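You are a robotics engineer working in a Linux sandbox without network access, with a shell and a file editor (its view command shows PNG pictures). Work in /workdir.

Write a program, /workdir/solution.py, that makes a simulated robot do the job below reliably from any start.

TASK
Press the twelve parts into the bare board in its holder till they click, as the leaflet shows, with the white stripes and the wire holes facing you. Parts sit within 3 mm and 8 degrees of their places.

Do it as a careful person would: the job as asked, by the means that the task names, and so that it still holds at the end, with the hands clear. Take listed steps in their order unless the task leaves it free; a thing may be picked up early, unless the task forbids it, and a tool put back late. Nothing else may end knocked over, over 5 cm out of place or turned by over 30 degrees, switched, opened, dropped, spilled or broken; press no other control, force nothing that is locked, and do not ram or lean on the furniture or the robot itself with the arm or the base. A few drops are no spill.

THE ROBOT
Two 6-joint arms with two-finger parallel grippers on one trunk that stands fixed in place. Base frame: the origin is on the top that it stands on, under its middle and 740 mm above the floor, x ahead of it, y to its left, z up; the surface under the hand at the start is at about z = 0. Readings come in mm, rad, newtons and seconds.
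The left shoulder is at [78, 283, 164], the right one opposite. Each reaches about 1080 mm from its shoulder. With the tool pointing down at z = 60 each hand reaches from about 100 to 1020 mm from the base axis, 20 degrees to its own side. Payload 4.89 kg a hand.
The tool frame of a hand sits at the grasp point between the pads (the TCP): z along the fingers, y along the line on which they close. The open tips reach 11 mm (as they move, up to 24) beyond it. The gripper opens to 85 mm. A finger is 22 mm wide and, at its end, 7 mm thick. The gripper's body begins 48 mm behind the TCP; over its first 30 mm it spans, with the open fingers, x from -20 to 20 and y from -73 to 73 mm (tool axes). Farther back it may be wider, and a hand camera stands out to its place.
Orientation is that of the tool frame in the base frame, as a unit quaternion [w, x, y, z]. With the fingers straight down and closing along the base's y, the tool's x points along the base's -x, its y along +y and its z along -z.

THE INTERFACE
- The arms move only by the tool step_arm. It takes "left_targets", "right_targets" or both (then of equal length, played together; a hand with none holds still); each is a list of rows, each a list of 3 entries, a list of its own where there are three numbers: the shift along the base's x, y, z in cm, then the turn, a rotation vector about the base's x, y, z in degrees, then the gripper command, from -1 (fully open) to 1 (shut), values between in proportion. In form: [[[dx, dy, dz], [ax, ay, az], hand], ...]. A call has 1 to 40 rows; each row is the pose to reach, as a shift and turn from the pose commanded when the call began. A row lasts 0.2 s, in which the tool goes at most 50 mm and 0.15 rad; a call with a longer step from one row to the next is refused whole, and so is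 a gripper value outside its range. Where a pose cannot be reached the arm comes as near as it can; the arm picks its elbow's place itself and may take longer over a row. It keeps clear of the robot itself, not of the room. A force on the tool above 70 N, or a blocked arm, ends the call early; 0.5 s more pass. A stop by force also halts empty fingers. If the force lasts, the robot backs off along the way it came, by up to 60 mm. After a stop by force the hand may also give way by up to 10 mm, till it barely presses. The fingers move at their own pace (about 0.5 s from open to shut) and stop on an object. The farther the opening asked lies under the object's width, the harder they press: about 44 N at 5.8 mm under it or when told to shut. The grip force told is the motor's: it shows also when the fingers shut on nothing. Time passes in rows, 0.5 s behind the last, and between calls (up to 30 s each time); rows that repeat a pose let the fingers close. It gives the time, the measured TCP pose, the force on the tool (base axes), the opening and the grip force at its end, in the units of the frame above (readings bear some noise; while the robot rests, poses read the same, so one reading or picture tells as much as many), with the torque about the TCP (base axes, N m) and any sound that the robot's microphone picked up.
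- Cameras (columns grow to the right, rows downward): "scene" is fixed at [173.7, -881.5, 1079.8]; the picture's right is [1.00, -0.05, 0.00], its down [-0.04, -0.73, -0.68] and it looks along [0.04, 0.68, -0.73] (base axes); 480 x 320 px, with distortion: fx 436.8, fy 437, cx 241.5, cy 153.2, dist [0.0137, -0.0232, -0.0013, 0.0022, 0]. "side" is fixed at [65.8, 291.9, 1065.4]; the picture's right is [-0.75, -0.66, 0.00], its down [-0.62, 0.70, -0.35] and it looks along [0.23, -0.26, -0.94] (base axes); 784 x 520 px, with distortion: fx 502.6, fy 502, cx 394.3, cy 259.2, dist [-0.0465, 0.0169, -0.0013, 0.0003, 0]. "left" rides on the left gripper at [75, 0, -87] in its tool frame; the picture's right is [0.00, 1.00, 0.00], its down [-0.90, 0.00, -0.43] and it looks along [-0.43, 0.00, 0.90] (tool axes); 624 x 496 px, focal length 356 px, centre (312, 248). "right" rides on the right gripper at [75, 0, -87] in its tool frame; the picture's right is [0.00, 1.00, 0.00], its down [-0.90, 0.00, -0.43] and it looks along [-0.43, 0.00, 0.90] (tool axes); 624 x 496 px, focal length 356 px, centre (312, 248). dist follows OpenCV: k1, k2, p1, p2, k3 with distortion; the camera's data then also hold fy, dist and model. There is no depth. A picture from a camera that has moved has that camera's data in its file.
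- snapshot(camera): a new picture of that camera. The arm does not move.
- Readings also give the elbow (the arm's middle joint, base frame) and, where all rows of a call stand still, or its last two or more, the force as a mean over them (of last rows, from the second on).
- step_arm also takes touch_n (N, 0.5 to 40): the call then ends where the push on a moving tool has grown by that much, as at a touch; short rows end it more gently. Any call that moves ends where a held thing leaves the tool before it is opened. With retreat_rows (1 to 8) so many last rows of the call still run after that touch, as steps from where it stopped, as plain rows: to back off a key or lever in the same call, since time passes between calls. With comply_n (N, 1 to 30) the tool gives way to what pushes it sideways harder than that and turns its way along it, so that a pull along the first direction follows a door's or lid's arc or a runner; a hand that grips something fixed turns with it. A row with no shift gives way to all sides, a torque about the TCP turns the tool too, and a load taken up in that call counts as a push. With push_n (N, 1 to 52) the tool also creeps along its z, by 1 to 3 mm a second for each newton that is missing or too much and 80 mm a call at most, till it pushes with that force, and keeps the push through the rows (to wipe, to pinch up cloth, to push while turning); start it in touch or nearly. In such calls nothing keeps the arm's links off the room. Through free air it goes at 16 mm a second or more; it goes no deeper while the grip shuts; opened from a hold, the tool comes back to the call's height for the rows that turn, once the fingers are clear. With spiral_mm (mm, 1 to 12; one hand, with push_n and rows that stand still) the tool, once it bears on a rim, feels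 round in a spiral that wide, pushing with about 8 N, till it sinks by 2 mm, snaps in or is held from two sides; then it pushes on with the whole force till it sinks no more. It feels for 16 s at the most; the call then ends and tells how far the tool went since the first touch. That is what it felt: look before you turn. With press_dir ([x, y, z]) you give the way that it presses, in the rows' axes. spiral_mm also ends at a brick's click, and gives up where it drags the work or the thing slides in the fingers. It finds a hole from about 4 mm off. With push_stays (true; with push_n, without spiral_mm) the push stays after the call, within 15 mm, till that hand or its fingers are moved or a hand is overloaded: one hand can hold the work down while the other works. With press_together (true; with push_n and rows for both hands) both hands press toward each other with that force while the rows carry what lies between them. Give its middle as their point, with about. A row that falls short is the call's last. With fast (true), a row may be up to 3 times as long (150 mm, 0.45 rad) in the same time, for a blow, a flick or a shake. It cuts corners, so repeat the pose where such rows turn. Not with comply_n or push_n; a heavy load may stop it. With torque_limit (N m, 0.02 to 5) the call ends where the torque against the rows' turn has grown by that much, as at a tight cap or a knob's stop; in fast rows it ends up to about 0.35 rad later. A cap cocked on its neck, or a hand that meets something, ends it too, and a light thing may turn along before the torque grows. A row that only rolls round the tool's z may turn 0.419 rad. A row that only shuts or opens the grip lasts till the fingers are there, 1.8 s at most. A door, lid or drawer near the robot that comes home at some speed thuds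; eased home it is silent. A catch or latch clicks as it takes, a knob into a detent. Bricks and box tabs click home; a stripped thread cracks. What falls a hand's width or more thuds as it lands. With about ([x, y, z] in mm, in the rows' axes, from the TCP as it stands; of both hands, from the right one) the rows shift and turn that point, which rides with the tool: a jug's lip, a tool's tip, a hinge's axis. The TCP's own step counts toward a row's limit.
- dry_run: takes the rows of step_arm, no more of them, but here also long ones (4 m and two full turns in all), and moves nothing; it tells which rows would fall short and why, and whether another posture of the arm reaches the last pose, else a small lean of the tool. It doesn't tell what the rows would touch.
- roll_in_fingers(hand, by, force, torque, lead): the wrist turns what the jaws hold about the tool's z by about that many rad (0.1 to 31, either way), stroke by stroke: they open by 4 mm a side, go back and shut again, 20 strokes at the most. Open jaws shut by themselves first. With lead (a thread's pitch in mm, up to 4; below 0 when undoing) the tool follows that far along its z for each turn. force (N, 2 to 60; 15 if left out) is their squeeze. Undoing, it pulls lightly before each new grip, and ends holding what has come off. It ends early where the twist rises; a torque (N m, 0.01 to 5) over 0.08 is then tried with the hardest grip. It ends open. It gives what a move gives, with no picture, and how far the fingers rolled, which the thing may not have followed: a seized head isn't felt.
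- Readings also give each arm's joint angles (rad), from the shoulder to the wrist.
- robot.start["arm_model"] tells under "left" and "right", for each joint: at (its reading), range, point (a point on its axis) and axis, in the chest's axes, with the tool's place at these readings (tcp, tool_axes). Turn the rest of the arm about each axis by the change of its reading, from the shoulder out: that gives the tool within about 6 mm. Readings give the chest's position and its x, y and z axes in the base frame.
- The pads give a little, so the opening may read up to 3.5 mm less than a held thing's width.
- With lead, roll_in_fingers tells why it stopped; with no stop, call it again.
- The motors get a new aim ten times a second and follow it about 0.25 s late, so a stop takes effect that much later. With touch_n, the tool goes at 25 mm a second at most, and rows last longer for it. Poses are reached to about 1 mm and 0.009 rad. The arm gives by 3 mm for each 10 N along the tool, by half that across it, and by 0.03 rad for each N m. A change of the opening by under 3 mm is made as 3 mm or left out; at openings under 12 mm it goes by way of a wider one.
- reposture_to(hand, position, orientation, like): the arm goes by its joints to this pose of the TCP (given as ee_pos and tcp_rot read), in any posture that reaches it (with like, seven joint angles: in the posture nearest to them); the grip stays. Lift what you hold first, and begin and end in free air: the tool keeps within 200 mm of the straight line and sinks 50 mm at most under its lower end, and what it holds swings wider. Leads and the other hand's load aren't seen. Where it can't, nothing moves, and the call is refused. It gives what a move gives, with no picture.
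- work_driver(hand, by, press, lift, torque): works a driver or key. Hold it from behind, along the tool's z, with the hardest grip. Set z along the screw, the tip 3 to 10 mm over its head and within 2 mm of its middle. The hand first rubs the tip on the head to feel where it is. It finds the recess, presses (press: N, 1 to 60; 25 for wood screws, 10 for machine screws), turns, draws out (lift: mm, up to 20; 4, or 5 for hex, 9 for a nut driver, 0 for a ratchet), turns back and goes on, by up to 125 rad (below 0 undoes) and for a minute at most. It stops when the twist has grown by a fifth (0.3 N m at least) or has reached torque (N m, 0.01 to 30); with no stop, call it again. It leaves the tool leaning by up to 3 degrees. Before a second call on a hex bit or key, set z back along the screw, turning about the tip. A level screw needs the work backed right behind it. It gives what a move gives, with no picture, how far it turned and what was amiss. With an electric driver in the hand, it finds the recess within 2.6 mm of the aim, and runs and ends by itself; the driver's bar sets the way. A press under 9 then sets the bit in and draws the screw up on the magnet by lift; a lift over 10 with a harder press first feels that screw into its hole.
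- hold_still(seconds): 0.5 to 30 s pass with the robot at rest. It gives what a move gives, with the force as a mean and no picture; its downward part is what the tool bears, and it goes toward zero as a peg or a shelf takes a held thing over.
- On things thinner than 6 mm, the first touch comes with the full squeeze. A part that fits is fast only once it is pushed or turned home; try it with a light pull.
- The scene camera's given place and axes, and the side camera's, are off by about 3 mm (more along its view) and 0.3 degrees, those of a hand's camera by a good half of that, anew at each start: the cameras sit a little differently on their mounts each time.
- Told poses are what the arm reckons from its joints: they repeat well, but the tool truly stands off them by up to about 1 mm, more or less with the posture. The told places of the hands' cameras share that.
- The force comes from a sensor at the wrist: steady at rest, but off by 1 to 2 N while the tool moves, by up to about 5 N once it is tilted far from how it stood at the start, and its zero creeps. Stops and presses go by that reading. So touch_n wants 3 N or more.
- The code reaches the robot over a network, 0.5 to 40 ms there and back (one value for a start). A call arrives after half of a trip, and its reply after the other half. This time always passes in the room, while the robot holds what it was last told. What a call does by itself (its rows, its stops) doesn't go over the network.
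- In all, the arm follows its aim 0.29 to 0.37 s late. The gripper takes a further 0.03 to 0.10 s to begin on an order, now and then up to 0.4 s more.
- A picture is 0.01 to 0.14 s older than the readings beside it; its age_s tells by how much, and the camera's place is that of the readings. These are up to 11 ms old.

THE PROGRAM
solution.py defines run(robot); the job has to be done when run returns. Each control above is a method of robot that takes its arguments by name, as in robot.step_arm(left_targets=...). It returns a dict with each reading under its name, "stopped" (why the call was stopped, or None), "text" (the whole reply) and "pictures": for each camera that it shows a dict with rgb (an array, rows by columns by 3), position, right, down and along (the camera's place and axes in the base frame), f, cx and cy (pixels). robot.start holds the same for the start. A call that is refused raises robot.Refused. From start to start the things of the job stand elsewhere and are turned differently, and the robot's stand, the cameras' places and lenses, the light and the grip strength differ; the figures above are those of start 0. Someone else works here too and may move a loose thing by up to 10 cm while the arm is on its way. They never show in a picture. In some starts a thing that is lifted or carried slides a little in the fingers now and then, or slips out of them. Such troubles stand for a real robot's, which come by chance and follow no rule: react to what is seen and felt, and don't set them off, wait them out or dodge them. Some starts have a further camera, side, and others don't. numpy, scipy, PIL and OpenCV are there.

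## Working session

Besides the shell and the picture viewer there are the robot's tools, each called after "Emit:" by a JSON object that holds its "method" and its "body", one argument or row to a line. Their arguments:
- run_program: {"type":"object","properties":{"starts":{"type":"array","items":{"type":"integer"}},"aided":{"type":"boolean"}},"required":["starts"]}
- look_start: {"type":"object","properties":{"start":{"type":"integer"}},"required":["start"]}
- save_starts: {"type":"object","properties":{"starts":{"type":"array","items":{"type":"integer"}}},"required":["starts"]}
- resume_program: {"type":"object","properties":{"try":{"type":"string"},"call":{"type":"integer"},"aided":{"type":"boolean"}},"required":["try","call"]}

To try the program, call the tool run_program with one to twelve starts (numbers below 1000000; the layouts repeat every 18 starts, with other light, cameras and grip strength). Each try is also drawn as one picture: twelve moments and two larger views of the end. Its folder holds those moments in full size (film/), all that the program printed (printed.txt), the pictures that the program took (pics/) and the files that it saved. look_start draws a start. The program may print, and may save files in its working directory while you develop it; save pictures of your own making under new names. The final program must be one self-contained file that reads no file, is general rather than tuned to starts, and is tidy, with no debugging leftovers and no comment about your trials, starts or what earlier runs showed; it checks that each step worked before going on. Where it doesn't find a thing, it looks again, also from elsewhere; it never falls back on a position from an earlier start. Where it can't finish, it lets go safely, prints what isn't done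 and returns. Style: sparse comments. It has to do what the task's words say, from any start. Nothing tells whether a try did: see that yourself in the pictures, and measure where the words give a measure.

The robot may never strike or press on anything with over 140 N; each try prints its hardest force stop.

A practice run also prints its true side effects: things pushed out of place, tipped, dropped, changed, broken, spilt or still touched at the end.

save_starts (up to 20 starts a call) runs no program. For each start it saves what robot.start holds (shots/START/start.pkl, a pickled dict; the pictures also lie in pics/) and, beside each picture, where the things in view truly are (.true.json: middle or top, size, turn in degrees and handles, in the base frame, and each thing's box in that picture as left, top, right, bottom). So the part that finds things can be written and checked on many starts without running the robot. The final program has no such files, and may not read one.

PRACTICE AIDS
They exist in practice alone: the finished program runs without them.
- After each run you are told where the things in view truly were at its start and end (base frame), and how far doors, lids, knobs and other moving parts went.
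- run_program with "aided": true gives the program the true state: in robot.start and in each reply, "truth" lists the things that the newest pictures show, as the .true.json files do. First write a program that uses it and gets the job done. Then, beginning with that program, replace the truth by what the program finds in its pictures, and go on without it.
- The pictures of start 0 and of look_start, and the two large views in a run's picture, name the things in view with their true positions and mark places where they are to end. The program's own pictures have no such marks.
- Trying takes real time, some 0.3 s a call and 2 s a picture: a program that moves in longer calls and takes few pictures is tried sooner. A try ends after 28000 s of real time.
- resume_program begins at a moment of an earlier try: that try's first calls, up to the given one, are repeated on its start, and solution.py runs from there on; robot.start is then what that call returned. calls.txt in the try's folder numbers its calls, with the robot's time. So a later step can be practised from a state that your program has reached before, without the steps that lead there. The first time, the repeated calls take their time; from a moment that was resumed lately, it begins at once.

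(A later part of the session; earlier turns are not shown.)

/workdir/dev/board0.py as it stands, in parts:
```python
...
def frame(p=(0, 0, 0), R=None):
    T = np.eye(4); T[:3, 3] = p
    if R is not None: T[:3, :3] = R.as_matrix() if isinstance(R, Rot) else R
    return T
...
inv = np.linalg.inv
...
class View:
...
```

View /workdir/runs/005_start3/film.png

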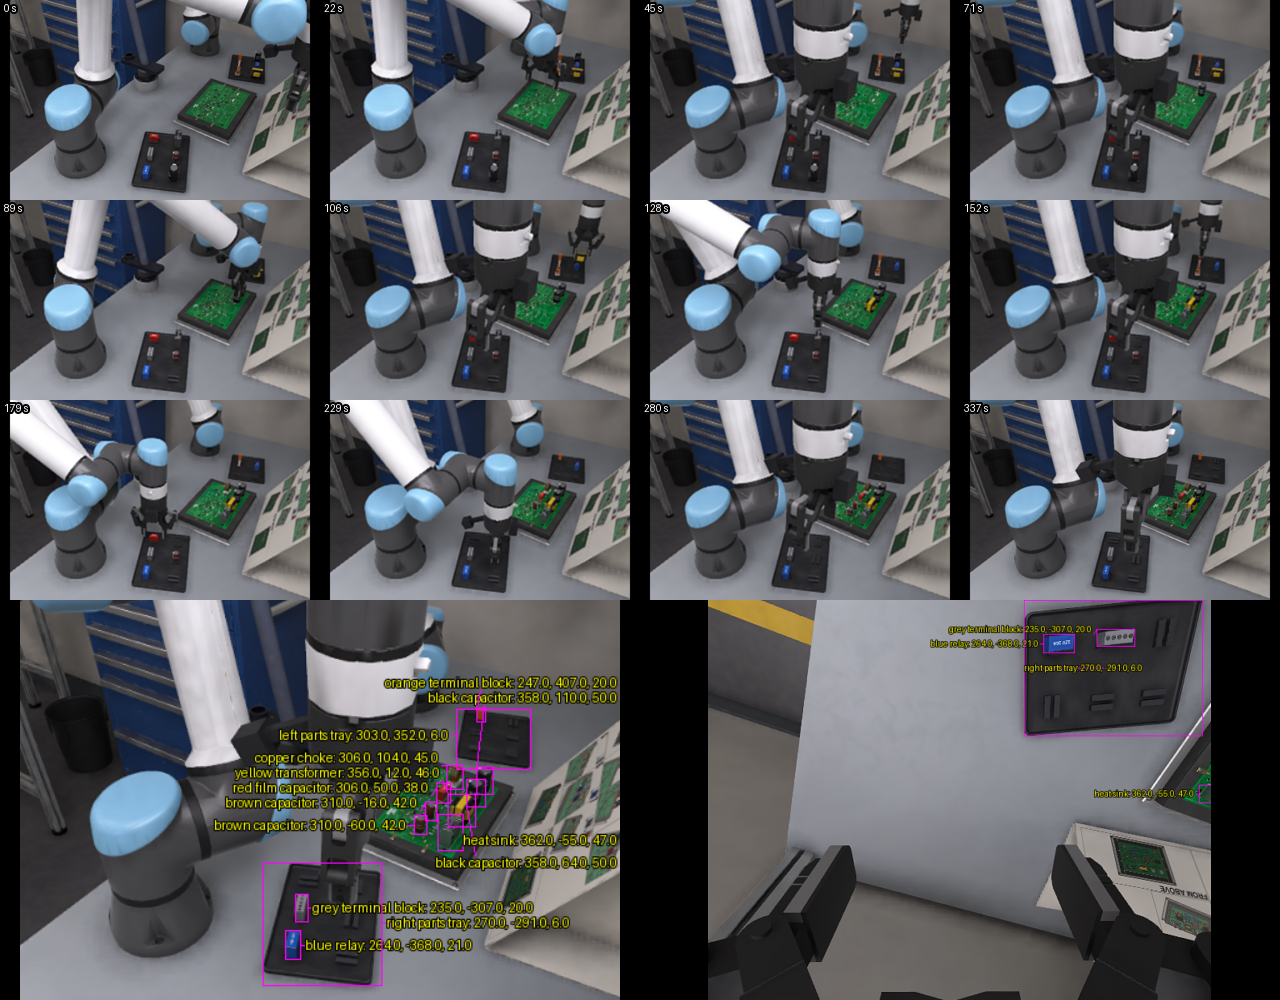

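```bash
cd /workdir; grep -v " err " runs/005_start3/printed.txt | cut -c1-260 | sed -n '47,62p'; tail -22 runs/005_start3/calls.txt; python3 -c "
import pickle
L=pickle.load(open('runs/005_start3/log.pkl','rb'))
for l in L[-10:]:
    r=l['read'];print(l['tag'],r['right_ee_pos'],r['right_joint angles'],r['right_elbow'])
for l in L:
    if l['tag'] in('grip film','grip brown'): r=l['read'];h=l['hand'];print(l['tag'],r[h+'_ee_pos'],r[h+'_joint angles'],r[h+'_elbow'])
"
```

```text
  !! None ['stops so far: 1, the hardest at 70 N']
  !! None ["right hand out of reach, approached as far as the arm can: row 2 (row 2: the arm would meet the robot's body; short by 11.0 mm and 0.0 rad)", 'stops so far: 1, the hardest at 70 N']
  !! None ["right hand out of reach, approached as far as the arm can: row 1 (row 1: the arm would meet the robot's body; short by 12.0 mm and 0.0 rad)", 'stops so far: 1, the hardest at 70 N']
  !! None ["right hand out of reach, approached as far as the arm can: row 1 (row 1: the arm would meet the robot's body; short by 23.0 mm and 0.0 rad)", 'stops so far: 1, the hardest at 70 N']
  !! None ['stops so far: 1, the hardest at 70 N']
  !! None ['stops so far: 1, the hardest at 70 N']
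  !! None ["right hand out of reach, approached as far as the arm can: row 11 (row 11: the arm would meet the robot's body; short by 0.0 mm and 0.105 rad)", 'stops so far: 1, the hardest at 70 N']
  !! None ["right hand out of reach, approached as far as the arm can: row 1 (row 1: the arm would meet the robot's body; short by 5.0 mm and 0.14 rad)", 'stops so far: 1, the hardest at 70 N']
  !! None ["right hand out of reach, approached as far as the arm can: row 1 (row 1: the arm would meet the robot's body; short by 5.0 mm and 0.14 rad)", 'stops so far: 1, the hardest at 70 N']
  !! stopped in row 3 (right hand): the arm was blocked (forearm on something outside); the commanded pose is now the measured one ['the right forearm leant on something, up to 73 N', 'hardest press of base, trunk or arm so far: 69 N', 'stops so far: 2, the ha
[47.73  7.21 62.6 ] [2.1, 1.3, 1.8] [-0.22, 0.34, -0.03] 6.099999999999966
  !! stopped in row 2 (right hand): the arm was blocked (forearm on something outside); the commanded pose is now the measured one ["right hand out of reach, approached as far as the arm can: row 1 (row 1: the arm would meet the robot's body; short by 0.0 mm a
  !! None ["right hand out of reach, approached as far as the arm can: row 1 (row 1: the arm would meet the robot's body; short by 4.0 mm and 0.14 rad)", 'the right forearm leant on something, up to 6 N', 'hardest press of base, trunk or arm so far: 69 N', 'st
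  !! None ['the right forearm leant on something, up to 6 N', 'hardest press of base, trunk or arm so far: 69 N', 'stops so far: 3, the hardest at 70 N']
191 303.9 s step_arm
192 305.3 s step_arm
193 305.3 s snapshot
194 308.9 s step_arm
195 311.6 s step_arm
196 312.6 s step_arm
197 312.6 s snapshot
198 313.4 s step_arm
199 314.8 s step_arm
200 314.8 s snapshot
201 316.2 s step_arm
202 320.8 s step_arm
203 323.5 s step_arm
204 324.3 s step_arm
205 324.3 s snapshot
206 325.1 s step_arm
207 330.4 s step_arm
208 330.4 s snapshot
209 331.2 s step_arm
210 332.0 s step_arm
211 332.0 s snapshot
212 337.0 s step_arm
pre relay [264.0, -368.0, 78.6] [-0.44, -0.792, 0.0, 2.733, 1.939, 1.571, -0.874] [-211.1, -285.0, 462.0]
grip relay [264.1, -368.2, 65.2] [-0.44, -0.759, 0.0, 2.765, 2.002, 1.571, -0.874] [-202.1, -289.0, 472.1]
hover relay [257.8, -1.5, 72.3] [0.836, 0.14, 0.0, 2.194, 2.337, 1.571, 0.759] [93.9, -371.1, 585.1]
in relay [258.4, -5.2, 54.0] [0.831, 0.173, 0.0, 2.218, 2.389, 1.574, 0.778] [104.1, -361.0, 583.1]
after relay [258.1, -2.0, 129.7] [0.836, 0.04, 0.0, 2.117, 2.155, 1.574, 0.763] [66.1, -403.1, 589.0]
pre grey [235.4, -306.8, 87.6] [-0.126, -0.826, 0.0, 2.714, 1.888, 1.569, -0.56] [-249.0, -373.9, 452.0]
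grip grey [235.4, -306.9, 87.6] [-0.126, -0.827, 0.0, 2.716, 1.888, 1.569, -0.56] [-249.0, -373.9, 452.0]
hover grey [254.1, -60.3, 129.5] [1.283, 0.77, 0.0, 2.454, 4.393, 2.69, -2.388] [137.2, -135.0, 469.1]
in grey [301.9, -53.1, 122.6] [1.145, 0.801, 0.0, 2.414, 4.47, 2.56, -2.485] [179.9, -139.0, 460.0]
after grey [301.6, -53.4, 124.3] [1.145, 0.801, 0.0, 2.414, 4.48, 2.56, -2.492] [179.9, -139.0, 460.0]
grip film [206.6, -244.2, 50.2] [0.25, -0.585, 0.0, 2.77, 2.183, 1.571, 1.375] [-169.0, -471.0, 519.0]
grip brown [265.8, 341.6, 57.1] [-0.295, -0.67, 0.0, 2.77, 2.098, 1.569, -1.576] [-190.0, 337.1, 497.0]
grip brown [303.9, -274.6, 47.5] [0.047, -0.288, 0.0, 2.66, 2.363, 1.573, -0.386] [-61.0, -419.0, 570.9]
```

```bash
mkdir -p /workdir/src; cd /workdir; cat > src/a_geo.py <<'EOF'
"""Press the twelve parts of the mains supply board into their places, in the leaflet's order.

Lengths are in mm. A pose is a 4 x 4 matrix. The board and the parts have x to the right, y to the
back and z up; a part's origin is the middle of its underside.
"""
import cv2
import numpy as np
from numpy.linalg import inv, norm
from scipy.optimize import least_squares
from scipy.spatial import cKDTree
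from scipy.spatial.transform import Rotation

BOARD_Z = 30.0
RAIL_Z = 11.0
PIN = 4.5
UP = np.array([0.0, 0.0, 1.0])

# The leaflet's steps 2 to 7: kind of part and its place on the board.
SITES = [('black capacitor', -90, 48), ('black capacitor', -44, 48),
         ('yellow transformer', 8, 46), ('heat sink', 75, 52),
         ('copper choke', -84, -4), ('red film capacitor', -30, -4),
         ('brown capacitor', 36, 0), ('brown capacitor', 80, 0),
         ('blue relay', -30, -52), ('blue relay', 22, -52),
         ('orange terminal block', -84, -56), ('grey terminal block', 80, -56)]


class Trouble(Exception):
    """A step did not work out."""


def pose(p=(0, 0, 0), R=None):
    T = np.eye(4)
    T[:3, 3] = p
    if R is not None:
        T[:3, :3] = R.as_matrix() if isinstance(R, Rotation) else R
    return T


def flat(x, y, z=0.0, degrees=0.0):
    return pose((x, y, z), Rotation.from_euler('z', degrees, degrees=True))


def turn(axis, degrees):
    return pose(R=Rotation.from_euler(axis, degrees, degrees=True))


def twist(v):
    return pose(v[:3], Rotation.from_rotvec(v[3:]))


def apply(T, X):
    return np.asarray(X, float) @ np.swapaxes(T[..., :3, :3], -1, -2) + (T[:3, 3] if T.ndim == 2 else T[..., None, :3, 3])


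def shifted(T, d):
    T = T.copy()
    T[..., :3, 3] += d
    return T


def heading(T):
    return np.degrees(np.arctan2(T[1, 0], T[0, 0]))


def tilt(T):
    return np.degrees(np.arccos(np.clip(T[..., 2, 2], -1, 1)))


def angle(A, B):
    return np.degrees(Rotation.from_matrix(A[:3, :3].T @ B[:3, :3]).magnitude())


def unit(v):
    return v / np.maximum(norm(v, axis=-1, keepdims=True), 1e-9)


def lattice(*axes):
    return np.stack(np.meshgrid(*axes, indexing='ij'), -1).reshape(-1, len(axes)).astype(float)


def span(half, step):
    n = int(half / step + 1e-6)
    return np.arange(-n, n + 1) * step

EOF
cat > src/d_arm.py <<'EOF'

# ---------------------------------------------------------------- the arms

DOWN = turn('y', 180)
CAMERA = np.array([75.0, 0.0, -87.0])
CAMERA_LEAN = 25.4
UPPER_ARM, FOREARM, OFFSET, WRIST, TOOL, SHOULDER_Z = 425.0, 392.0, 134.0, 100.0, 242.0, 164.0


def tip(opening):
    """How far the finger tips reach beyond the TCP."""
    return np.sqrt(57.15 ** 2 - (opening / 2 - 4.9) ** 2) - 32.3


def gripper_balls(opening):
    """The gripper as balls (x, y, z, radius) in the tool frame."""
    y, z = opening / 2, tip(opening)
    finger = np.vstack([
        np.c_[lattice([-7, 0, 7], [y + 3.5], z - np.array([3.5, 9, 15, 22, 30])), np.full(15, 4.2)],
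        np.c_[lattice([-4, 4], [y + 9.5], z - np.array([10.5, 17, 24, 32])), np.full(8, 4.7)],
        [[0, y + 7, z - 45, 14], [0, y + 25, z - 53, 12], [0, y / 2 + 43, z / 2 - 58, 13],
         [0, y / 4 + 52, -82, 14], [0, y / 2 + 10, -52, 20]]])
    body = [[0, 0, -68, 24], [0, 0, -100, 39], [0, 0, -135, 42], [80, 12, -97, 21], [80, -12, -97, 21], [55, 0, -118, 20]]
    return np.vstack([finger, finger * [1, -1, 1, 1], body])


def aiming(point, distance, yaw, pitch):
    """The tool pose whose camera looks at a point, toward `yaw` and `pitch` degrees off the vertical."""
    R = (turn('z', yaw) @ turn('y', CAMERA_LEAN - pitch) @ DOWN)[:3, :3]
    along = R @ [-np.sin(np.radians(CAMERA_LEAN)), 0, np.cos(np.radians(CAMERA_LEAN))]
    return pose(point - distance * along - R @ CAMERA, R)


def ball_gap(A, B):
    d = norm(A[..., :, None, :3] - B[..., None, :, :3], axis=-1) - A[..., :, None, 3] - B[..., None, :, 3]
    return d.min((-1, -2))


class Arm:
    """One arm with its gripper and camera. The left one is reckoned as the right one's mirror image."""

    def __init__(self, robot, side):
        self.robot, self.side = robot, side
        self.mirror = np.diag([1.0, -1.0 if side == 'left' else 1.0, 1.0, 1.0])
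        self.base = np.array([*robot.start['arm_model'][side]['point'][0][:2], 0.0])
        self.mount = np.eye(4)
        self.asked = 85.0
        self.read(robot.start)

    def read(self, reply):
        w, x, y, z = reply[self.side + '_tcp_rot']
        self.pose = pose(reply[self.side + '_ee_pos'], Rotation.from_quat([x, y, z, w]))
        self.opening = reply[self.side + '_opening']
        self.force = np.array(reply[self.side + '_wrist_force'])

    def posture(self, T):
        """Swing of the base, the wrist's reach, the TCP's height and the three wrist angles."""
        T = self.mirror @ shifted(T, -self.base) @ self.mirror
        W = T[..., :3, 3] - TOOL * T[..., :3, 2]
        reach = np.sqrt(np.maximum(W[..., 0] ** 2 + W[..., 1] ** 2 - OFFSET ** 2, 1.0))
        swing = np.arctan2(W[..., 1], W[..., 0]) - np.arctan2(OFFSET, reach)
        wrist = Rotation.from_euler('z', -swing[..., None]) * Rotation.from_matrix((T @ DOWN)[..., :3, :3])
        return np.concatenate([np.stack([swing, reach, T[..., 2, 3]], -1), wrist.as_euler('YXZ')], -1)

    def poses(self, S):
        swing = Rotation.from_euler('z', S[:, :1])
        T = np.tile(np.eye(4), (len(S), 1, 1))
        T[:, :3, :3] = (swing * Rotation.from_euler('YXZ', S[:, 3:])).as_matrix() @ DOWN[:3, :3]
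        T[:, :3, 3] = swing.apply(np.c_[S[:, 1], np.full(len(S), OFFSET), S[:, 2]]) + TOOL * T[:, :3, 2]
        T[:, 2, 3] = S[:, 2]
        return shifted(self.mirror @ T @ self.mirror, self.base)

    def links(self, T):
        """For poses T: the room left in the joints (mm, roughly), and balls for the inner and outer links."""
        S = self.posture(T)
        ahead = np.c_[np.cos(S[:, 0]), np.sin(S[:, 0]) * self.mirror[1, 1], 0 * S[:, 0]]
        inward = np.c_[-np.sin(S[:, 0]), np.cos(S[:, 0]) * self.mirror[1, 1], 0 * S[:, 0]]
        tool = T[:, :3, 2]
        W = T[:, :3, 3] - TOOL * tool
        axis = ahead * np.cos(S[:, 3:4]) - UP * np.sin(S[:, 3:4])
        C = W - WRIST * axis - OFFSET * inward
        shoulder = self.base + SHOULDER_Z * UP + 0 * C
        u, v = ((C - shoulder) * ahead).sum(1), C[:, 2] - SHOULDER_Z
        d = np.hypot(u, v)
        lift = np.arctan2(u, v) - np.arccos(np.clip((UPPER_ARM ** 2 + d ** 2 - FOREARM ** 2) / (2 * UPPER_ARM * d), -1, 1))
        elbow = shoulder + UPPER_ARM * (ahead * np.sin(lift)[:, None] + UP * np.cos(lift)[:, None])
        room = np.min([d - 165, 800 - d, (S[:, 1] - 110), (3.0 - abs(S[:, 5])) * 200, (1.2 - abs(S[:, 4])) * 200,
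                       (1.5 - abs(S[:, 3])) * 200, (2.2 - abs(S[:, 0])) * 200, (lift + 1.1) * 200], 0)

        def rod(a, b, radius, n):
            return [np.c_[a + (b - a) * t, np.full(len(T), radius)] for t in np.linspace(0, 1, n)]

        inner = (rod(shoulder - 140 * UP, shoulder + 10 * UP, 66, 4) + rod(shoulder + 70 * inward, shoulder + 145 * inward, 64, 3)
                 + rod(shoulder + 137 * inward, elbow + 137 * inward, 52, 10))
        middle = rod(elbow, elbow + 140 * inward, 62, 3) + rod(elbow, C, 44, 9)
        outer = (rod(C - 10 * inward, C + OFFSET * inward, 46, 4) + rod(C + OFFSET * inward - 12 * axis, W, 45, 3)[:2]
                 + rod(W - 12 * tool, W + 130 * tool, 44, 5))
        return room, np.stack(inner, 1), np.stack(middle, 1), np.stack(outer, 1)

    def rows(self, path, opening):
        grip = float(np.clip(1 - opening / 42.5, -1, 1))
        back = self.pose[:3, :3].T
        return [[((T[:3, 3] - self.pose[:3, 3]) / 10).tolist(),
                 Rotation.from_matrix(T[:3, :3] @ back).as_rotvec(degrees=True).tolist(), grip] for T in path]

    def sweep(self, A, B, step=35.0):
        """Poses from A to B that swing round the arm's base and keep within its joints' ranges."""
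        a, b = self.posture(A), self.posture(B)
        t = np.linspace(0, 1, 201)
        fine = self.poses(a + (b - a) * t[:, None])
        R = Rotation.from_matrix(fine[:, :3, :3])
        cost = np.maximum(norm(np.diff(fine[:, :3, 3], axis=0), axis=1) / step, (R[1:] * R[:-1].inv()).magnitude() / 0.13)
        cost = np.r_[0, np.cumsum(cost + 1e-9)]
        n = int(cost[-1]) + 1
        return list(self.poses(a + (b - a) * np.interp(np.arange(1, n + 1) / n * cost[-1], cost, t)[:, None]))

    def can_follow(self, path, opening):
        if len(path) > 40:
            path = [path[i] for i in np.linspace(0, len(path) - 1, 40).round().astype(int)]
        try:
            return 'fall short' not in self.robot.dry_run(**{self.side + '_targets': self.rows(path, opening)})['text']
        except self.robot.Refused:
            return False

    def step(self, rows, **options):
        reply = self.robot.step_arm(**{self.side + '_targets': rows}, **options)
        self.read(reply)
        return reply

    def follow(self, path, opening=None, **options):
        """Move along a path and settle. Raises Trouble where the move is cut short."""
        self.asked = self.asked if opening is None else opening
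        path = list(path) + [path[-1]] * 2
        pieces = -(-len(path) // 40)
        for part in np.array_split(np.array(path), pieces):
            reply = self.step(self.rows(part, self.asked), **options)
            if reply['stopped']:
                raise Trouble(f"the {self.side} hand {reply['stopped']}")
        if norm(self.pose[:3, 3] - path[-1][:3, 3]) > 4 or angle(self.pose, path[-1]) > 2.5:
            raise Trouble(f'the {self.side} hand did not reach its pose')

    def grip(self, opening):
        self.asked = opening
        self.step(self.rows([self.pose] * 3, opening))

    def look(self):
        return View(self.robot.snapshot(camera=self.side)['pictures'][self.side], self)


def line(A, B, step=20.0):
    v = Rotation.from_matrix(B[:3, :3] @ A[:3, :3].T).as_rotvec()
    d = B[:3, 3] - A[:3, 3]
    n = int(max(norm(d) / step, norm(v) / 0.1)) + 1
    return [pose(A[:3, 3] + d * t, Rotation.from_rotvec(v * t).as_matrix() @ A[:3, :3]) for t in np.arange(1, n + 1) / n]

EOF
cat > tmp/t.py <<'EOF'
exec(open('src/a_geo.py').read()); exec(open('src/d_arm.py').read())
import pickle
np.set_printoptions(precision=2, suppress=True, linewidth=160)
class R: start=pickle.load(open('shots/3/start.pkl','rb'))
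arms={s:Arm(R,s) for s in('left','right')}
L=pickle.load(open('runs/005_start3/log.pkl','rb'))+pickle.load(open('runs/004_start8/log.pkl','rb'))
for l in L[::9]+[l for l in L if l['tag'] in('grip film','grip brown','grip grey','grip relay','grip orange')]:
    a=arms[l['hand']]; a.read(l['read']); S=a.posture(a.pose); T=a.pose[None]
    room,i,m,o=a.links(T)
    g=gripper_balls(a.opening); G=np.c_[apply(a.pose,g[:,:3]),g[:,3]]
    print(l['tag'][:10],l['hand'],S[[0,5]],np.array(l['read'][a.side+'_joint angles'])[[0,6]],abs(a.poses(S[None])[0]-a.pose).max().round(3),(m[0,0,:3]-l['read'][a.side+'_elbow']).round(),room,ball_gap(i,o),ball_gap(i[0],G).round())
EOF
python3 tmp/t.py
```

```text
Traceback (most recent call last):
  File "/workdir/tmp/t.py", line 8, in <module>
    a=arms[l['hand']]; a.read(l['read']); S=a.posture(a.pose); T=a.pose[None]
                                            ~~~~~~~~~^^^^^^^^
  File "<string>", line 63, in posture
ValueError: all the input arrays must have same number of dimensions, but the array at index 0 has 1 dimension(s) and the array at index 1 has 2 dimension(s)
```

```bash
cd /workdir && ls -la . src dev tmp runs && cat src/a_geo.py && cat src/d_arm.py && cat tmp/t.py
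```

```text
.:
total 48
drwxr-xr-x  9 agent agent  4096 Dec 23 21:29 .
drwxr-xr-x 22 root  root   4096 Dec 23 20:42 ..
drwxr-xr-x  2 agent agent  4096 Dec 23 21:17 dev
drwxr-xr-x  2 agent agent  4096 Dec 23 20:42 pics
drwxr-xr-x  6 agent agent  4096 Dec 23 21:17 runs
drwxr-xr-x 20 agent agent  4096 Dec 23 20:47 shots
-rw-r--r--  1 agent agent 11911 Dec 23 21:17 solution.py
drwxr-xr-x  2 agent agent  4096 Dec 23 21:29 src
drwxr-xr-x  3 agent agent  4096 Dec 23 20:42 start0
drwxr-xr-x  2 agent agent  4096 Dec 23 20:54 tmp

dev:
total 44
drwxr-xr-x 2 agent agent 4096 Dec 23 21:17 .
drwxr-xr-x 9 agent agent 4096 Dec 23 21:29 ..
-rw-r--r-- 1 agent agent 2288 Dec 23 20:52 base.py
-rw-r--r-- 1 agent agent 4803 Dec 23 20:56 board0.py
-rw-r--r-- 1 agent agent 1313 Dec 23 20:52 e1.py
-rw-r--r-- 1 agent agent 5121 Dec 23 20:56 e2.py
-rw-r--r-- 1 agent agent 3225 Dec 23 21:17 e3.py
-rw-r--r-- 1 agent agent 1595 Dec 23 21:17 truth0.py
-rw-r--r-- 1 agent agent 1026 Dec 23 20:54 vis.py

runs:
total 24
drwxr-xr-x 6 agent agent 4096 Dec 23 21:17 .
drwxr-xr-x 9 agent agent 4096 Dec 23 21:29 ..
drwxr-xr-x 4 agent agent 4096 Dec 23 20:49 002_start0
drwxr-xr-x 4 agent agent 4096 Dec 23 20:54 003_start0
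drwxr-xr-x 4 agent agent 4096 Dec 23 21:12 004_start8
drwxr-xr-x 4 agent agent 4096 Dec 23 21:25 005_start3

src:
total 20
drwxr-xr-x 2 agent agent 4096 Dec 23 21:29 .
drwxr-xr-x 9 agent agent 4096 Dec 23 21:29 ..
-rw-r--r-- 1 agent agent 2265 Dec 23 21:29 a_geo.py
-rw-r--r-- 1 agent agent 7850 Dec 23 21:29 d_arm.py

tmp:
total 17680
drwxr-xr-x 2 agent agent    4096 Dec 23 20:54 .
drwxr-xr-x 9 agent agent    4096 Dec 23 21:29 ..
-rw-r--r-- 1 agent agent 3117895 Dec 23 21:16 a.png
-rw-r--r-- 1 agent agent 2530281 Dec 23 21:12 b.png
-rw-r--r-- 1 agent agent    1011 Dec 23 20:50 rel.py
-rw-r--r-- 1 agent agent 2918216 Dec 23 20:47 scene0.png
-rw-r--r-- 1 agent agent 2948109 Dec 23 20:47 scene1.png
-rw-r--r-- 1 agent agent 3252126 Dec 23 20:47 side0.png
-rw-r--r-- 1 agent agent 3313465 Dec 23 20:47 side1.png
-rw-r--r-- 1 agent agent     869 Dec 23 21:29 t.py
"""Press the twelve parts of the mains supply board into their places, in the leaflet's order.

Lengths are in mm. A pose is a 4 x 4 matrix. The board and the parts have x to the right, y to the
back and z up; a part's origin is the middle of its underside.
"""
import cv2
import numpy as np
from numpy.linalg import inv, norm
from scipy.optimize import least_squares
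from scipy.spatial import cKDTree
from scipy.spatial.transform import Rotation

BOARD_Z = 30.0
RAIL_Z = 11.0
PIN = 4.5
UP = np.array([0.0, 0.0, 1.0])

# The leaflet's steps 2 to 7: kind of part and its place on the board.
SITES = [('black capacitor', -90, 48), ('black capacitor', -44, 48),
         ('yellow transformer', 8, 46), ('heat sink', 75, 52),
         ('copper choke', -84, -4), ('red film capacitor', -30, -4),
         ('brown capacitor', 36, 0), ('brown capacitor', 80, 0),
         ('blue relay', -30, -52), ('blue relay', 22, -52),
         ('orange terminal block', -84, -56), ('grey terminal block', 80, -56)]


class Trouble(Exception):
    """A step did not work out."""


def pose(p=(0, 0, 0), R=None):
    T = np.eye(4)
    T[:3, 3] = p
    if R is not None:
        T[:3, :3] = R.as_matrix() if isinstance(R, Rotation) else R
    return T


def flat(x, y, z=0.0, degrees=0.0):
    return pose((x, y, z), Rotation.from_euler('z', degrees, degrees=True))


def turn(axis, degrees):
    return pose(R=Rotation.from_euler(axis, degrees, degrees=True))


def twist(v):
    return pose(v[:3], Rotation.from_rotvec(v[3:]))


def apply(T, X):
    return np.asarray(X, float) @ np.swapaxes(T[..., :3, :3], -1, -2) + (T[:3, 3] if T.ndim == 2 else T[..., None, :3, 3])


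def shifted(T, d):
    T = T.copy()
    T[..., :3, 3] += d
    return T


def heading(T):
    return np.degrees(np.arctan2(T[1, 0], T[0, 0]))


def tilt(T):
    return np.degrees(np.arccos(np.clip(T[..., 2, 2], -1, 1)))


def angle(A, B):
    return np.degrees(Rotation.from_matrix(A[:3, :3].T @ B[:3, :3]).magnitude())


def unit(v):
    return v / np.maximum(norm(v, axis=-1, keepdims=True), 1e-9)


def lattice(*axes):
    return np.stack(np.meshgrid(*axes, indexing='ij'), -1).reshape(-1, len(axes)).astype(float)


def span(half, step):
    n = int(half / step + 1e-6)
    return np.arange(-n, n + 1) * step


# ---------------------------------------------------------------- the arms

DOWN = turn('y', 180)
CAMERA = np.array([75.0, 0.0, -87.0])
CAMERA_LEAN = 25.4
UPPER_ARM, FOREARM, OFFSET, WRIST, TOOL, SHOULDER_Z = 425.0, 392.0, 134.0, 100.0, 242.0, 164.0


def tip(opening):
    """How far the finger tips reach beyond the TCP."""
    return np.sqrt(57.15 ** 2 - (opening / 2 - 4.9) ** 2) - 32.3


def gripper_balls(opening):
    """The gripper as balls (x, y, z, radius) in the tool frame."""
    y, z = opening / 2, tip(opening)
    finger = np.vstack([
        np.c_[lattice([-7, 0, 7], [y + 3.5], z - np.array([3.5, 9, 15, 22, 30])), np.full(15, 4.2)],
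        np.c_[lattice([-4, 4], [y + 9.5], z - np.array([10.5, 17, 24, 32])), np.full(8, 4.7)],
        [[0, y + 7, z - 45, 14], [0, y + 25, z - 53, 12], [0, y / 2 + 43, z / 2 - 58, 13],
         [0, y / 4 + 52, -82, 14], [0, y / 2 + 10, -52, 20]]])
    body = [[0, 0, -68, 24], [0, 0, -100, 39], [0, 0, -135, 42], [80, 12, -97, 21], [80, -12, -97, 21], [55, 0, -118, 20]]
    return np.vstack([finger, finger * [1, -1, 1, 1], body])


def aiming(point, distance, yaw, pitch):
    """The tool pose whose camera looks at a point, toward `yaw` and `pitch` degrees off the vertical."""
    R = (turn('z', yaw) @ turn('y', CAMERA_LEAN - pitch) @ DOWN)[:3, :3]
    along = R @ [-np.sin(np.radians(CAMERA_LEAN)), 0, np.cos(np.radians(CAMERA_LEAN))]
    return pose(point - distance * along - R @ CAMERA, R)


def ball_gap(A, B):
    d = norm(A[..., :, None, :3] - B[..., None, :, :3], axis=-1) - A[..., :, None, 3] - B[..., None, :, 3]
    return d.min((-1, -2))


class Arm:
    """One arm with its gripper and camera. The left one is reckoned as the right one's mirror image."""

    def __init__(self, robot, side):
        self.robot, self.side = robot, side
        self.mirror = np.diag([1.0, -1.0 if side == 'left' else 1.0, 1.0, 1.0])
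        self.base = np.array([*robot.start['arm_model'][side]['point'][0][:2], 0.0])
        self.mount = np.eye(4)
        self.asked = 85.0
        self.read(robot.start)

    def read(self, reply):
        w, x, y, z = reply[self.side + '_tcp_rot']
        self.pose = pose(reply[self.side + '_ee_pos'], Rotation.from_quat([x, y, z, w]))
        self.opening = reply[self.side + '_opening']
        self.force = np.array(reply[self.side + '_wrist_force'])

    def posture(self, T):
        """Swing of the base, the wrist's reach, the TCP's height and the three wrist angles."""
        T = self.mirror @ shifted(T, -self.base) @ self.mirror
        W = T[..., :3, 3] - TOOL * T[..., :3, 2]
        reach = np.sqrt(np.maximum(W[..., 0] ** 2 + W[..., 1] ** 2 - OFFSET ** 2, 1.0))
        swing = np.arctan2(W[..., 1], W[..., 0]) - np.arctan2(OFFSET, reach)
        wrist = Rotation.from_euler('z', -swing[..., None]) * Rotation.from_matrix((T @ DOWN)[..., :3, :3])
        return np.concatenate([np.stack([swing, reach, T[..., 2, 3]], -1), wrist.as_euler('YXZ')], -1)

    def poses(self, S):
        swing = Rotation.from_euler('z', S[:, :1])
        T = np.tile(np.eye(4), (len(S), 1, 1))
        T[:, :3, :3] = (swing * Rotation.from_euler('YXZ', S[:, 3:])).as_matrix() @ DOWN[:3, :3]
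        T[:, :3, 3] = swing.apply(np.c_[S[:, 1], np.full(len(S), OFFSET), S[:, 2]]) + TOOL * T[:, :3, 2]
        T[:, 2, 3] = S[:, 2]
        return shifted(self.mirror @ T @ self.mirror, self.base)

    def links(self, T):
        """For poses T: the room left in the joints (mm, roughly), and balls for the inner and outer links."""
        S = self.posture(T)
        ahead = np.c_[np.cos(S[:, 0]), np.sin(S[:, 0]) * self.mirror[1, 1], 0 * S[:, 0]]
        inward = np.c_[-np.sin(S[:, 0]), np.cos(S[:, 0]) * self.mirror[1, 1], 0 * S[:, 0]]
        tool = T[:, :3, 2]
        W = T[:, :3, 3] - TOOL * tool
        axis = ahead * np.cos(S[:, 3:4]) - UP * np.sin(S[:, 3:4])
        C = W - WRIST * axis - OFFSET * inward
        shoulder = self.base + SHOULDER_Z * UP + 0 * C
        u, v = ((C - shoulder) * ahead).sum(1), C[:, 2] - SHOULDER_Z
        d = np.hypot(u, v)
        lift = np.arctan2(u, v) - np.arccos(np.clip((UPPER_ARM ** 2 + d ** 2 - FOREARM ** 2) / (2 * UPPER_ARM * d), -1, 1))
        elbow = shoulder + UPPER_ARM * (ahead * np.sin(lift)[:, None] + UP * np.cos(lift)[:, None])
        room = np.min([d - 165, 800 - d, (S[:, 1] - 110), (3.0 - abs(S[:, 5])) * 200, (1.2 - abs(S[:, 4])) * 200,
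                       (1.5 - abs(S[:, 3])) * 200, (2.2 - abs(S[:, 0])) * 200, (lift + 1.1) * 200], 0)

        def rod(a, b, radius, n):
            return [np.c_[a + (b - a) * t, np.full(len(T), radius)] for t in np.linspace(0, 1, n)]

        inner = (rod(shoulder - 140 * UP, shoulder + 10 * UP, 66, 4) + rod(shoulder + 70 * inward, shoulder + 145 * inward, 64, 3)
                 + rod(shoulder + 137 * inward, elbow + 137 * inward, 52, 10))
        middle = rod(elbow, elbow + 140 * inward, 62, 3) + rod(elbow, C, 44, 9)
        outer = (rod(C - 10 * inward, C + OFFSET * inward, 46, 4) + rod(C + OFFSET * inward - 12 * axis, W, 45, 3)[:2]
                 + rod(W - 12 * tool, W + 130 * tool, 44, 5))
        return room, np.stack(inner, 1), np.stack(middle, 1), np.stack(outer, 1)

    def rows(self, path, opening):
        grip = float(np.clip(1 - opening / 42.5, -1, 1))
        back = self.pose[:3, :3].T
        return [[((T[:3, 3] - self.pose[:3, 3]) / 10).tolist(),
                 Rotation.from_matrix(T[:3, :3] @ back).as_rotvec(degrees=True).tolist(), grip] for T in path]

    def sweep(self, A, B, step=35.0):
        """Poses from A to B that swing round the arm's base and keep within its joints' ranges."""
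        a, b = self.posture(A), self.posture(B)
        t = np.linspace(0, 1, 201)
        fine = self.poses(a + (b - a) * t[:, None])
        R = Rotation.from_matrix(fine[:, :3, :3])
        cost = np.maximum(norm(np.diff(fine[:, :3, 3], axis=0), axis=1) / step, (R[1:] * R[:-1].inv()).magnitude() / 0.13)
        cost = np.r_[0, np.cumsum(cost + 1e-9)]
        n = int(cost[-1]) + 1
        return list(self.poses(a + (b - a) * np.interp(np.arange(1, n + 1) / n * cost[-1], cost, t)[:, None]))

    def can_follow(self, path, opening):
        if len(path) > 40:
            path = [path[i] for i in np.linspace(0, len(path) - 1, 40).round().astype(int)]
        try:
            return 'fall short' not in self.robot.dry_run(**{self.side + '_targets': self.rows(path, opening)})['text']
        except self.robot.Refused:
            return False

    def step(self, rows, **options):
        reply = self.robot.step_arm(**{self.side + '_targets': rows}, **options)
        self.read(reply)
        return reply

    def follow(self, path, opening=None, **options):
        """Move along a path and settle. Raises Trouble where the move is cut short."""
        self.asked = self.asked if opening is None else opening
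        path = list(path) + [path[-1]] * 2
        pieces = -(-len(path) // 40)
        for part in np.array_split(np.array(path), pieces):
            reply = self.step(self.rows(part, self.asked), **options)
            if reply['stopped']:
                raise Trouble(f"the {self.side} hand {reply['stopped']}")
        if norm(self.pose[:3, 3] - path[-1][:3, 3]) > 4 or angle(self.pose, path[-1]) > 2.5:
            raise Trouble(f'the {self.side} hand did not reach its pose')

    def grip(self, opening):
        self.asked = opening
        self.step(self.rows([self.pose] * 3, opening))

    def look(self):
        return View(self.robot.snapshot(camera=self.side)['pictures'][self.side], self)


def line(A, B, step=20.0):
    v = Rotation.from_matrix(B[:3, :3] @ A[:3, :3].T).as_rotvec()
    d = B[:3, 3] - A[:3, 3]
    n = int(max(norm(d) / step, norm(v) / 0.1)) + 1
    return [pose(A[:3, 3] + d * t, Rotation.from_rotvec(v * t).as_matrix() @ A[:3, :3]) for t in np.arange(1, n + 1) / n]

exec(open('src/a_geo.py').read()); exec(open('src/d_arm.py').read())
import pickle
np.set_printoptions(precision=2, suppress=True, linewidth=160)
class R: start=pickle.load(open('shots/3/start.pkl','rb'))
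arms={s:Arm(R,s) for s in('left','right')}
L=pickle.load(open('runs/005_start3/log.pkl','rb'))+pickle.load(open('runs/004_start8/log.pkl','rb'))
for l in L[::9]+[l for l in L if l['tag'] in('grip film','grip brown','grip grey','grip relay','grip orange')]:
    a=arms[l['hand']]; a.read(l['read']); S=a.posture(a.pose); T=a.pose[None]
    room,i,m,o=a.links(T)
    g=gripper_balls(a.opening); G=np.c_[apply(a.pose,g[:,:3]),g[:,3]]
    print(l['tag'][:10],l['hand'],S[[0,5]],np.array(l['read'][a.side+'_joint angles'])[[0,6]],abs(a.poses(S[None])[0]-a.pose).max().round(3),(m[0,0,:3]-l['read'][a.side+'_elbow']).round(),room,ball_gap(i,o),ball_gap(i[0],G).round())
```

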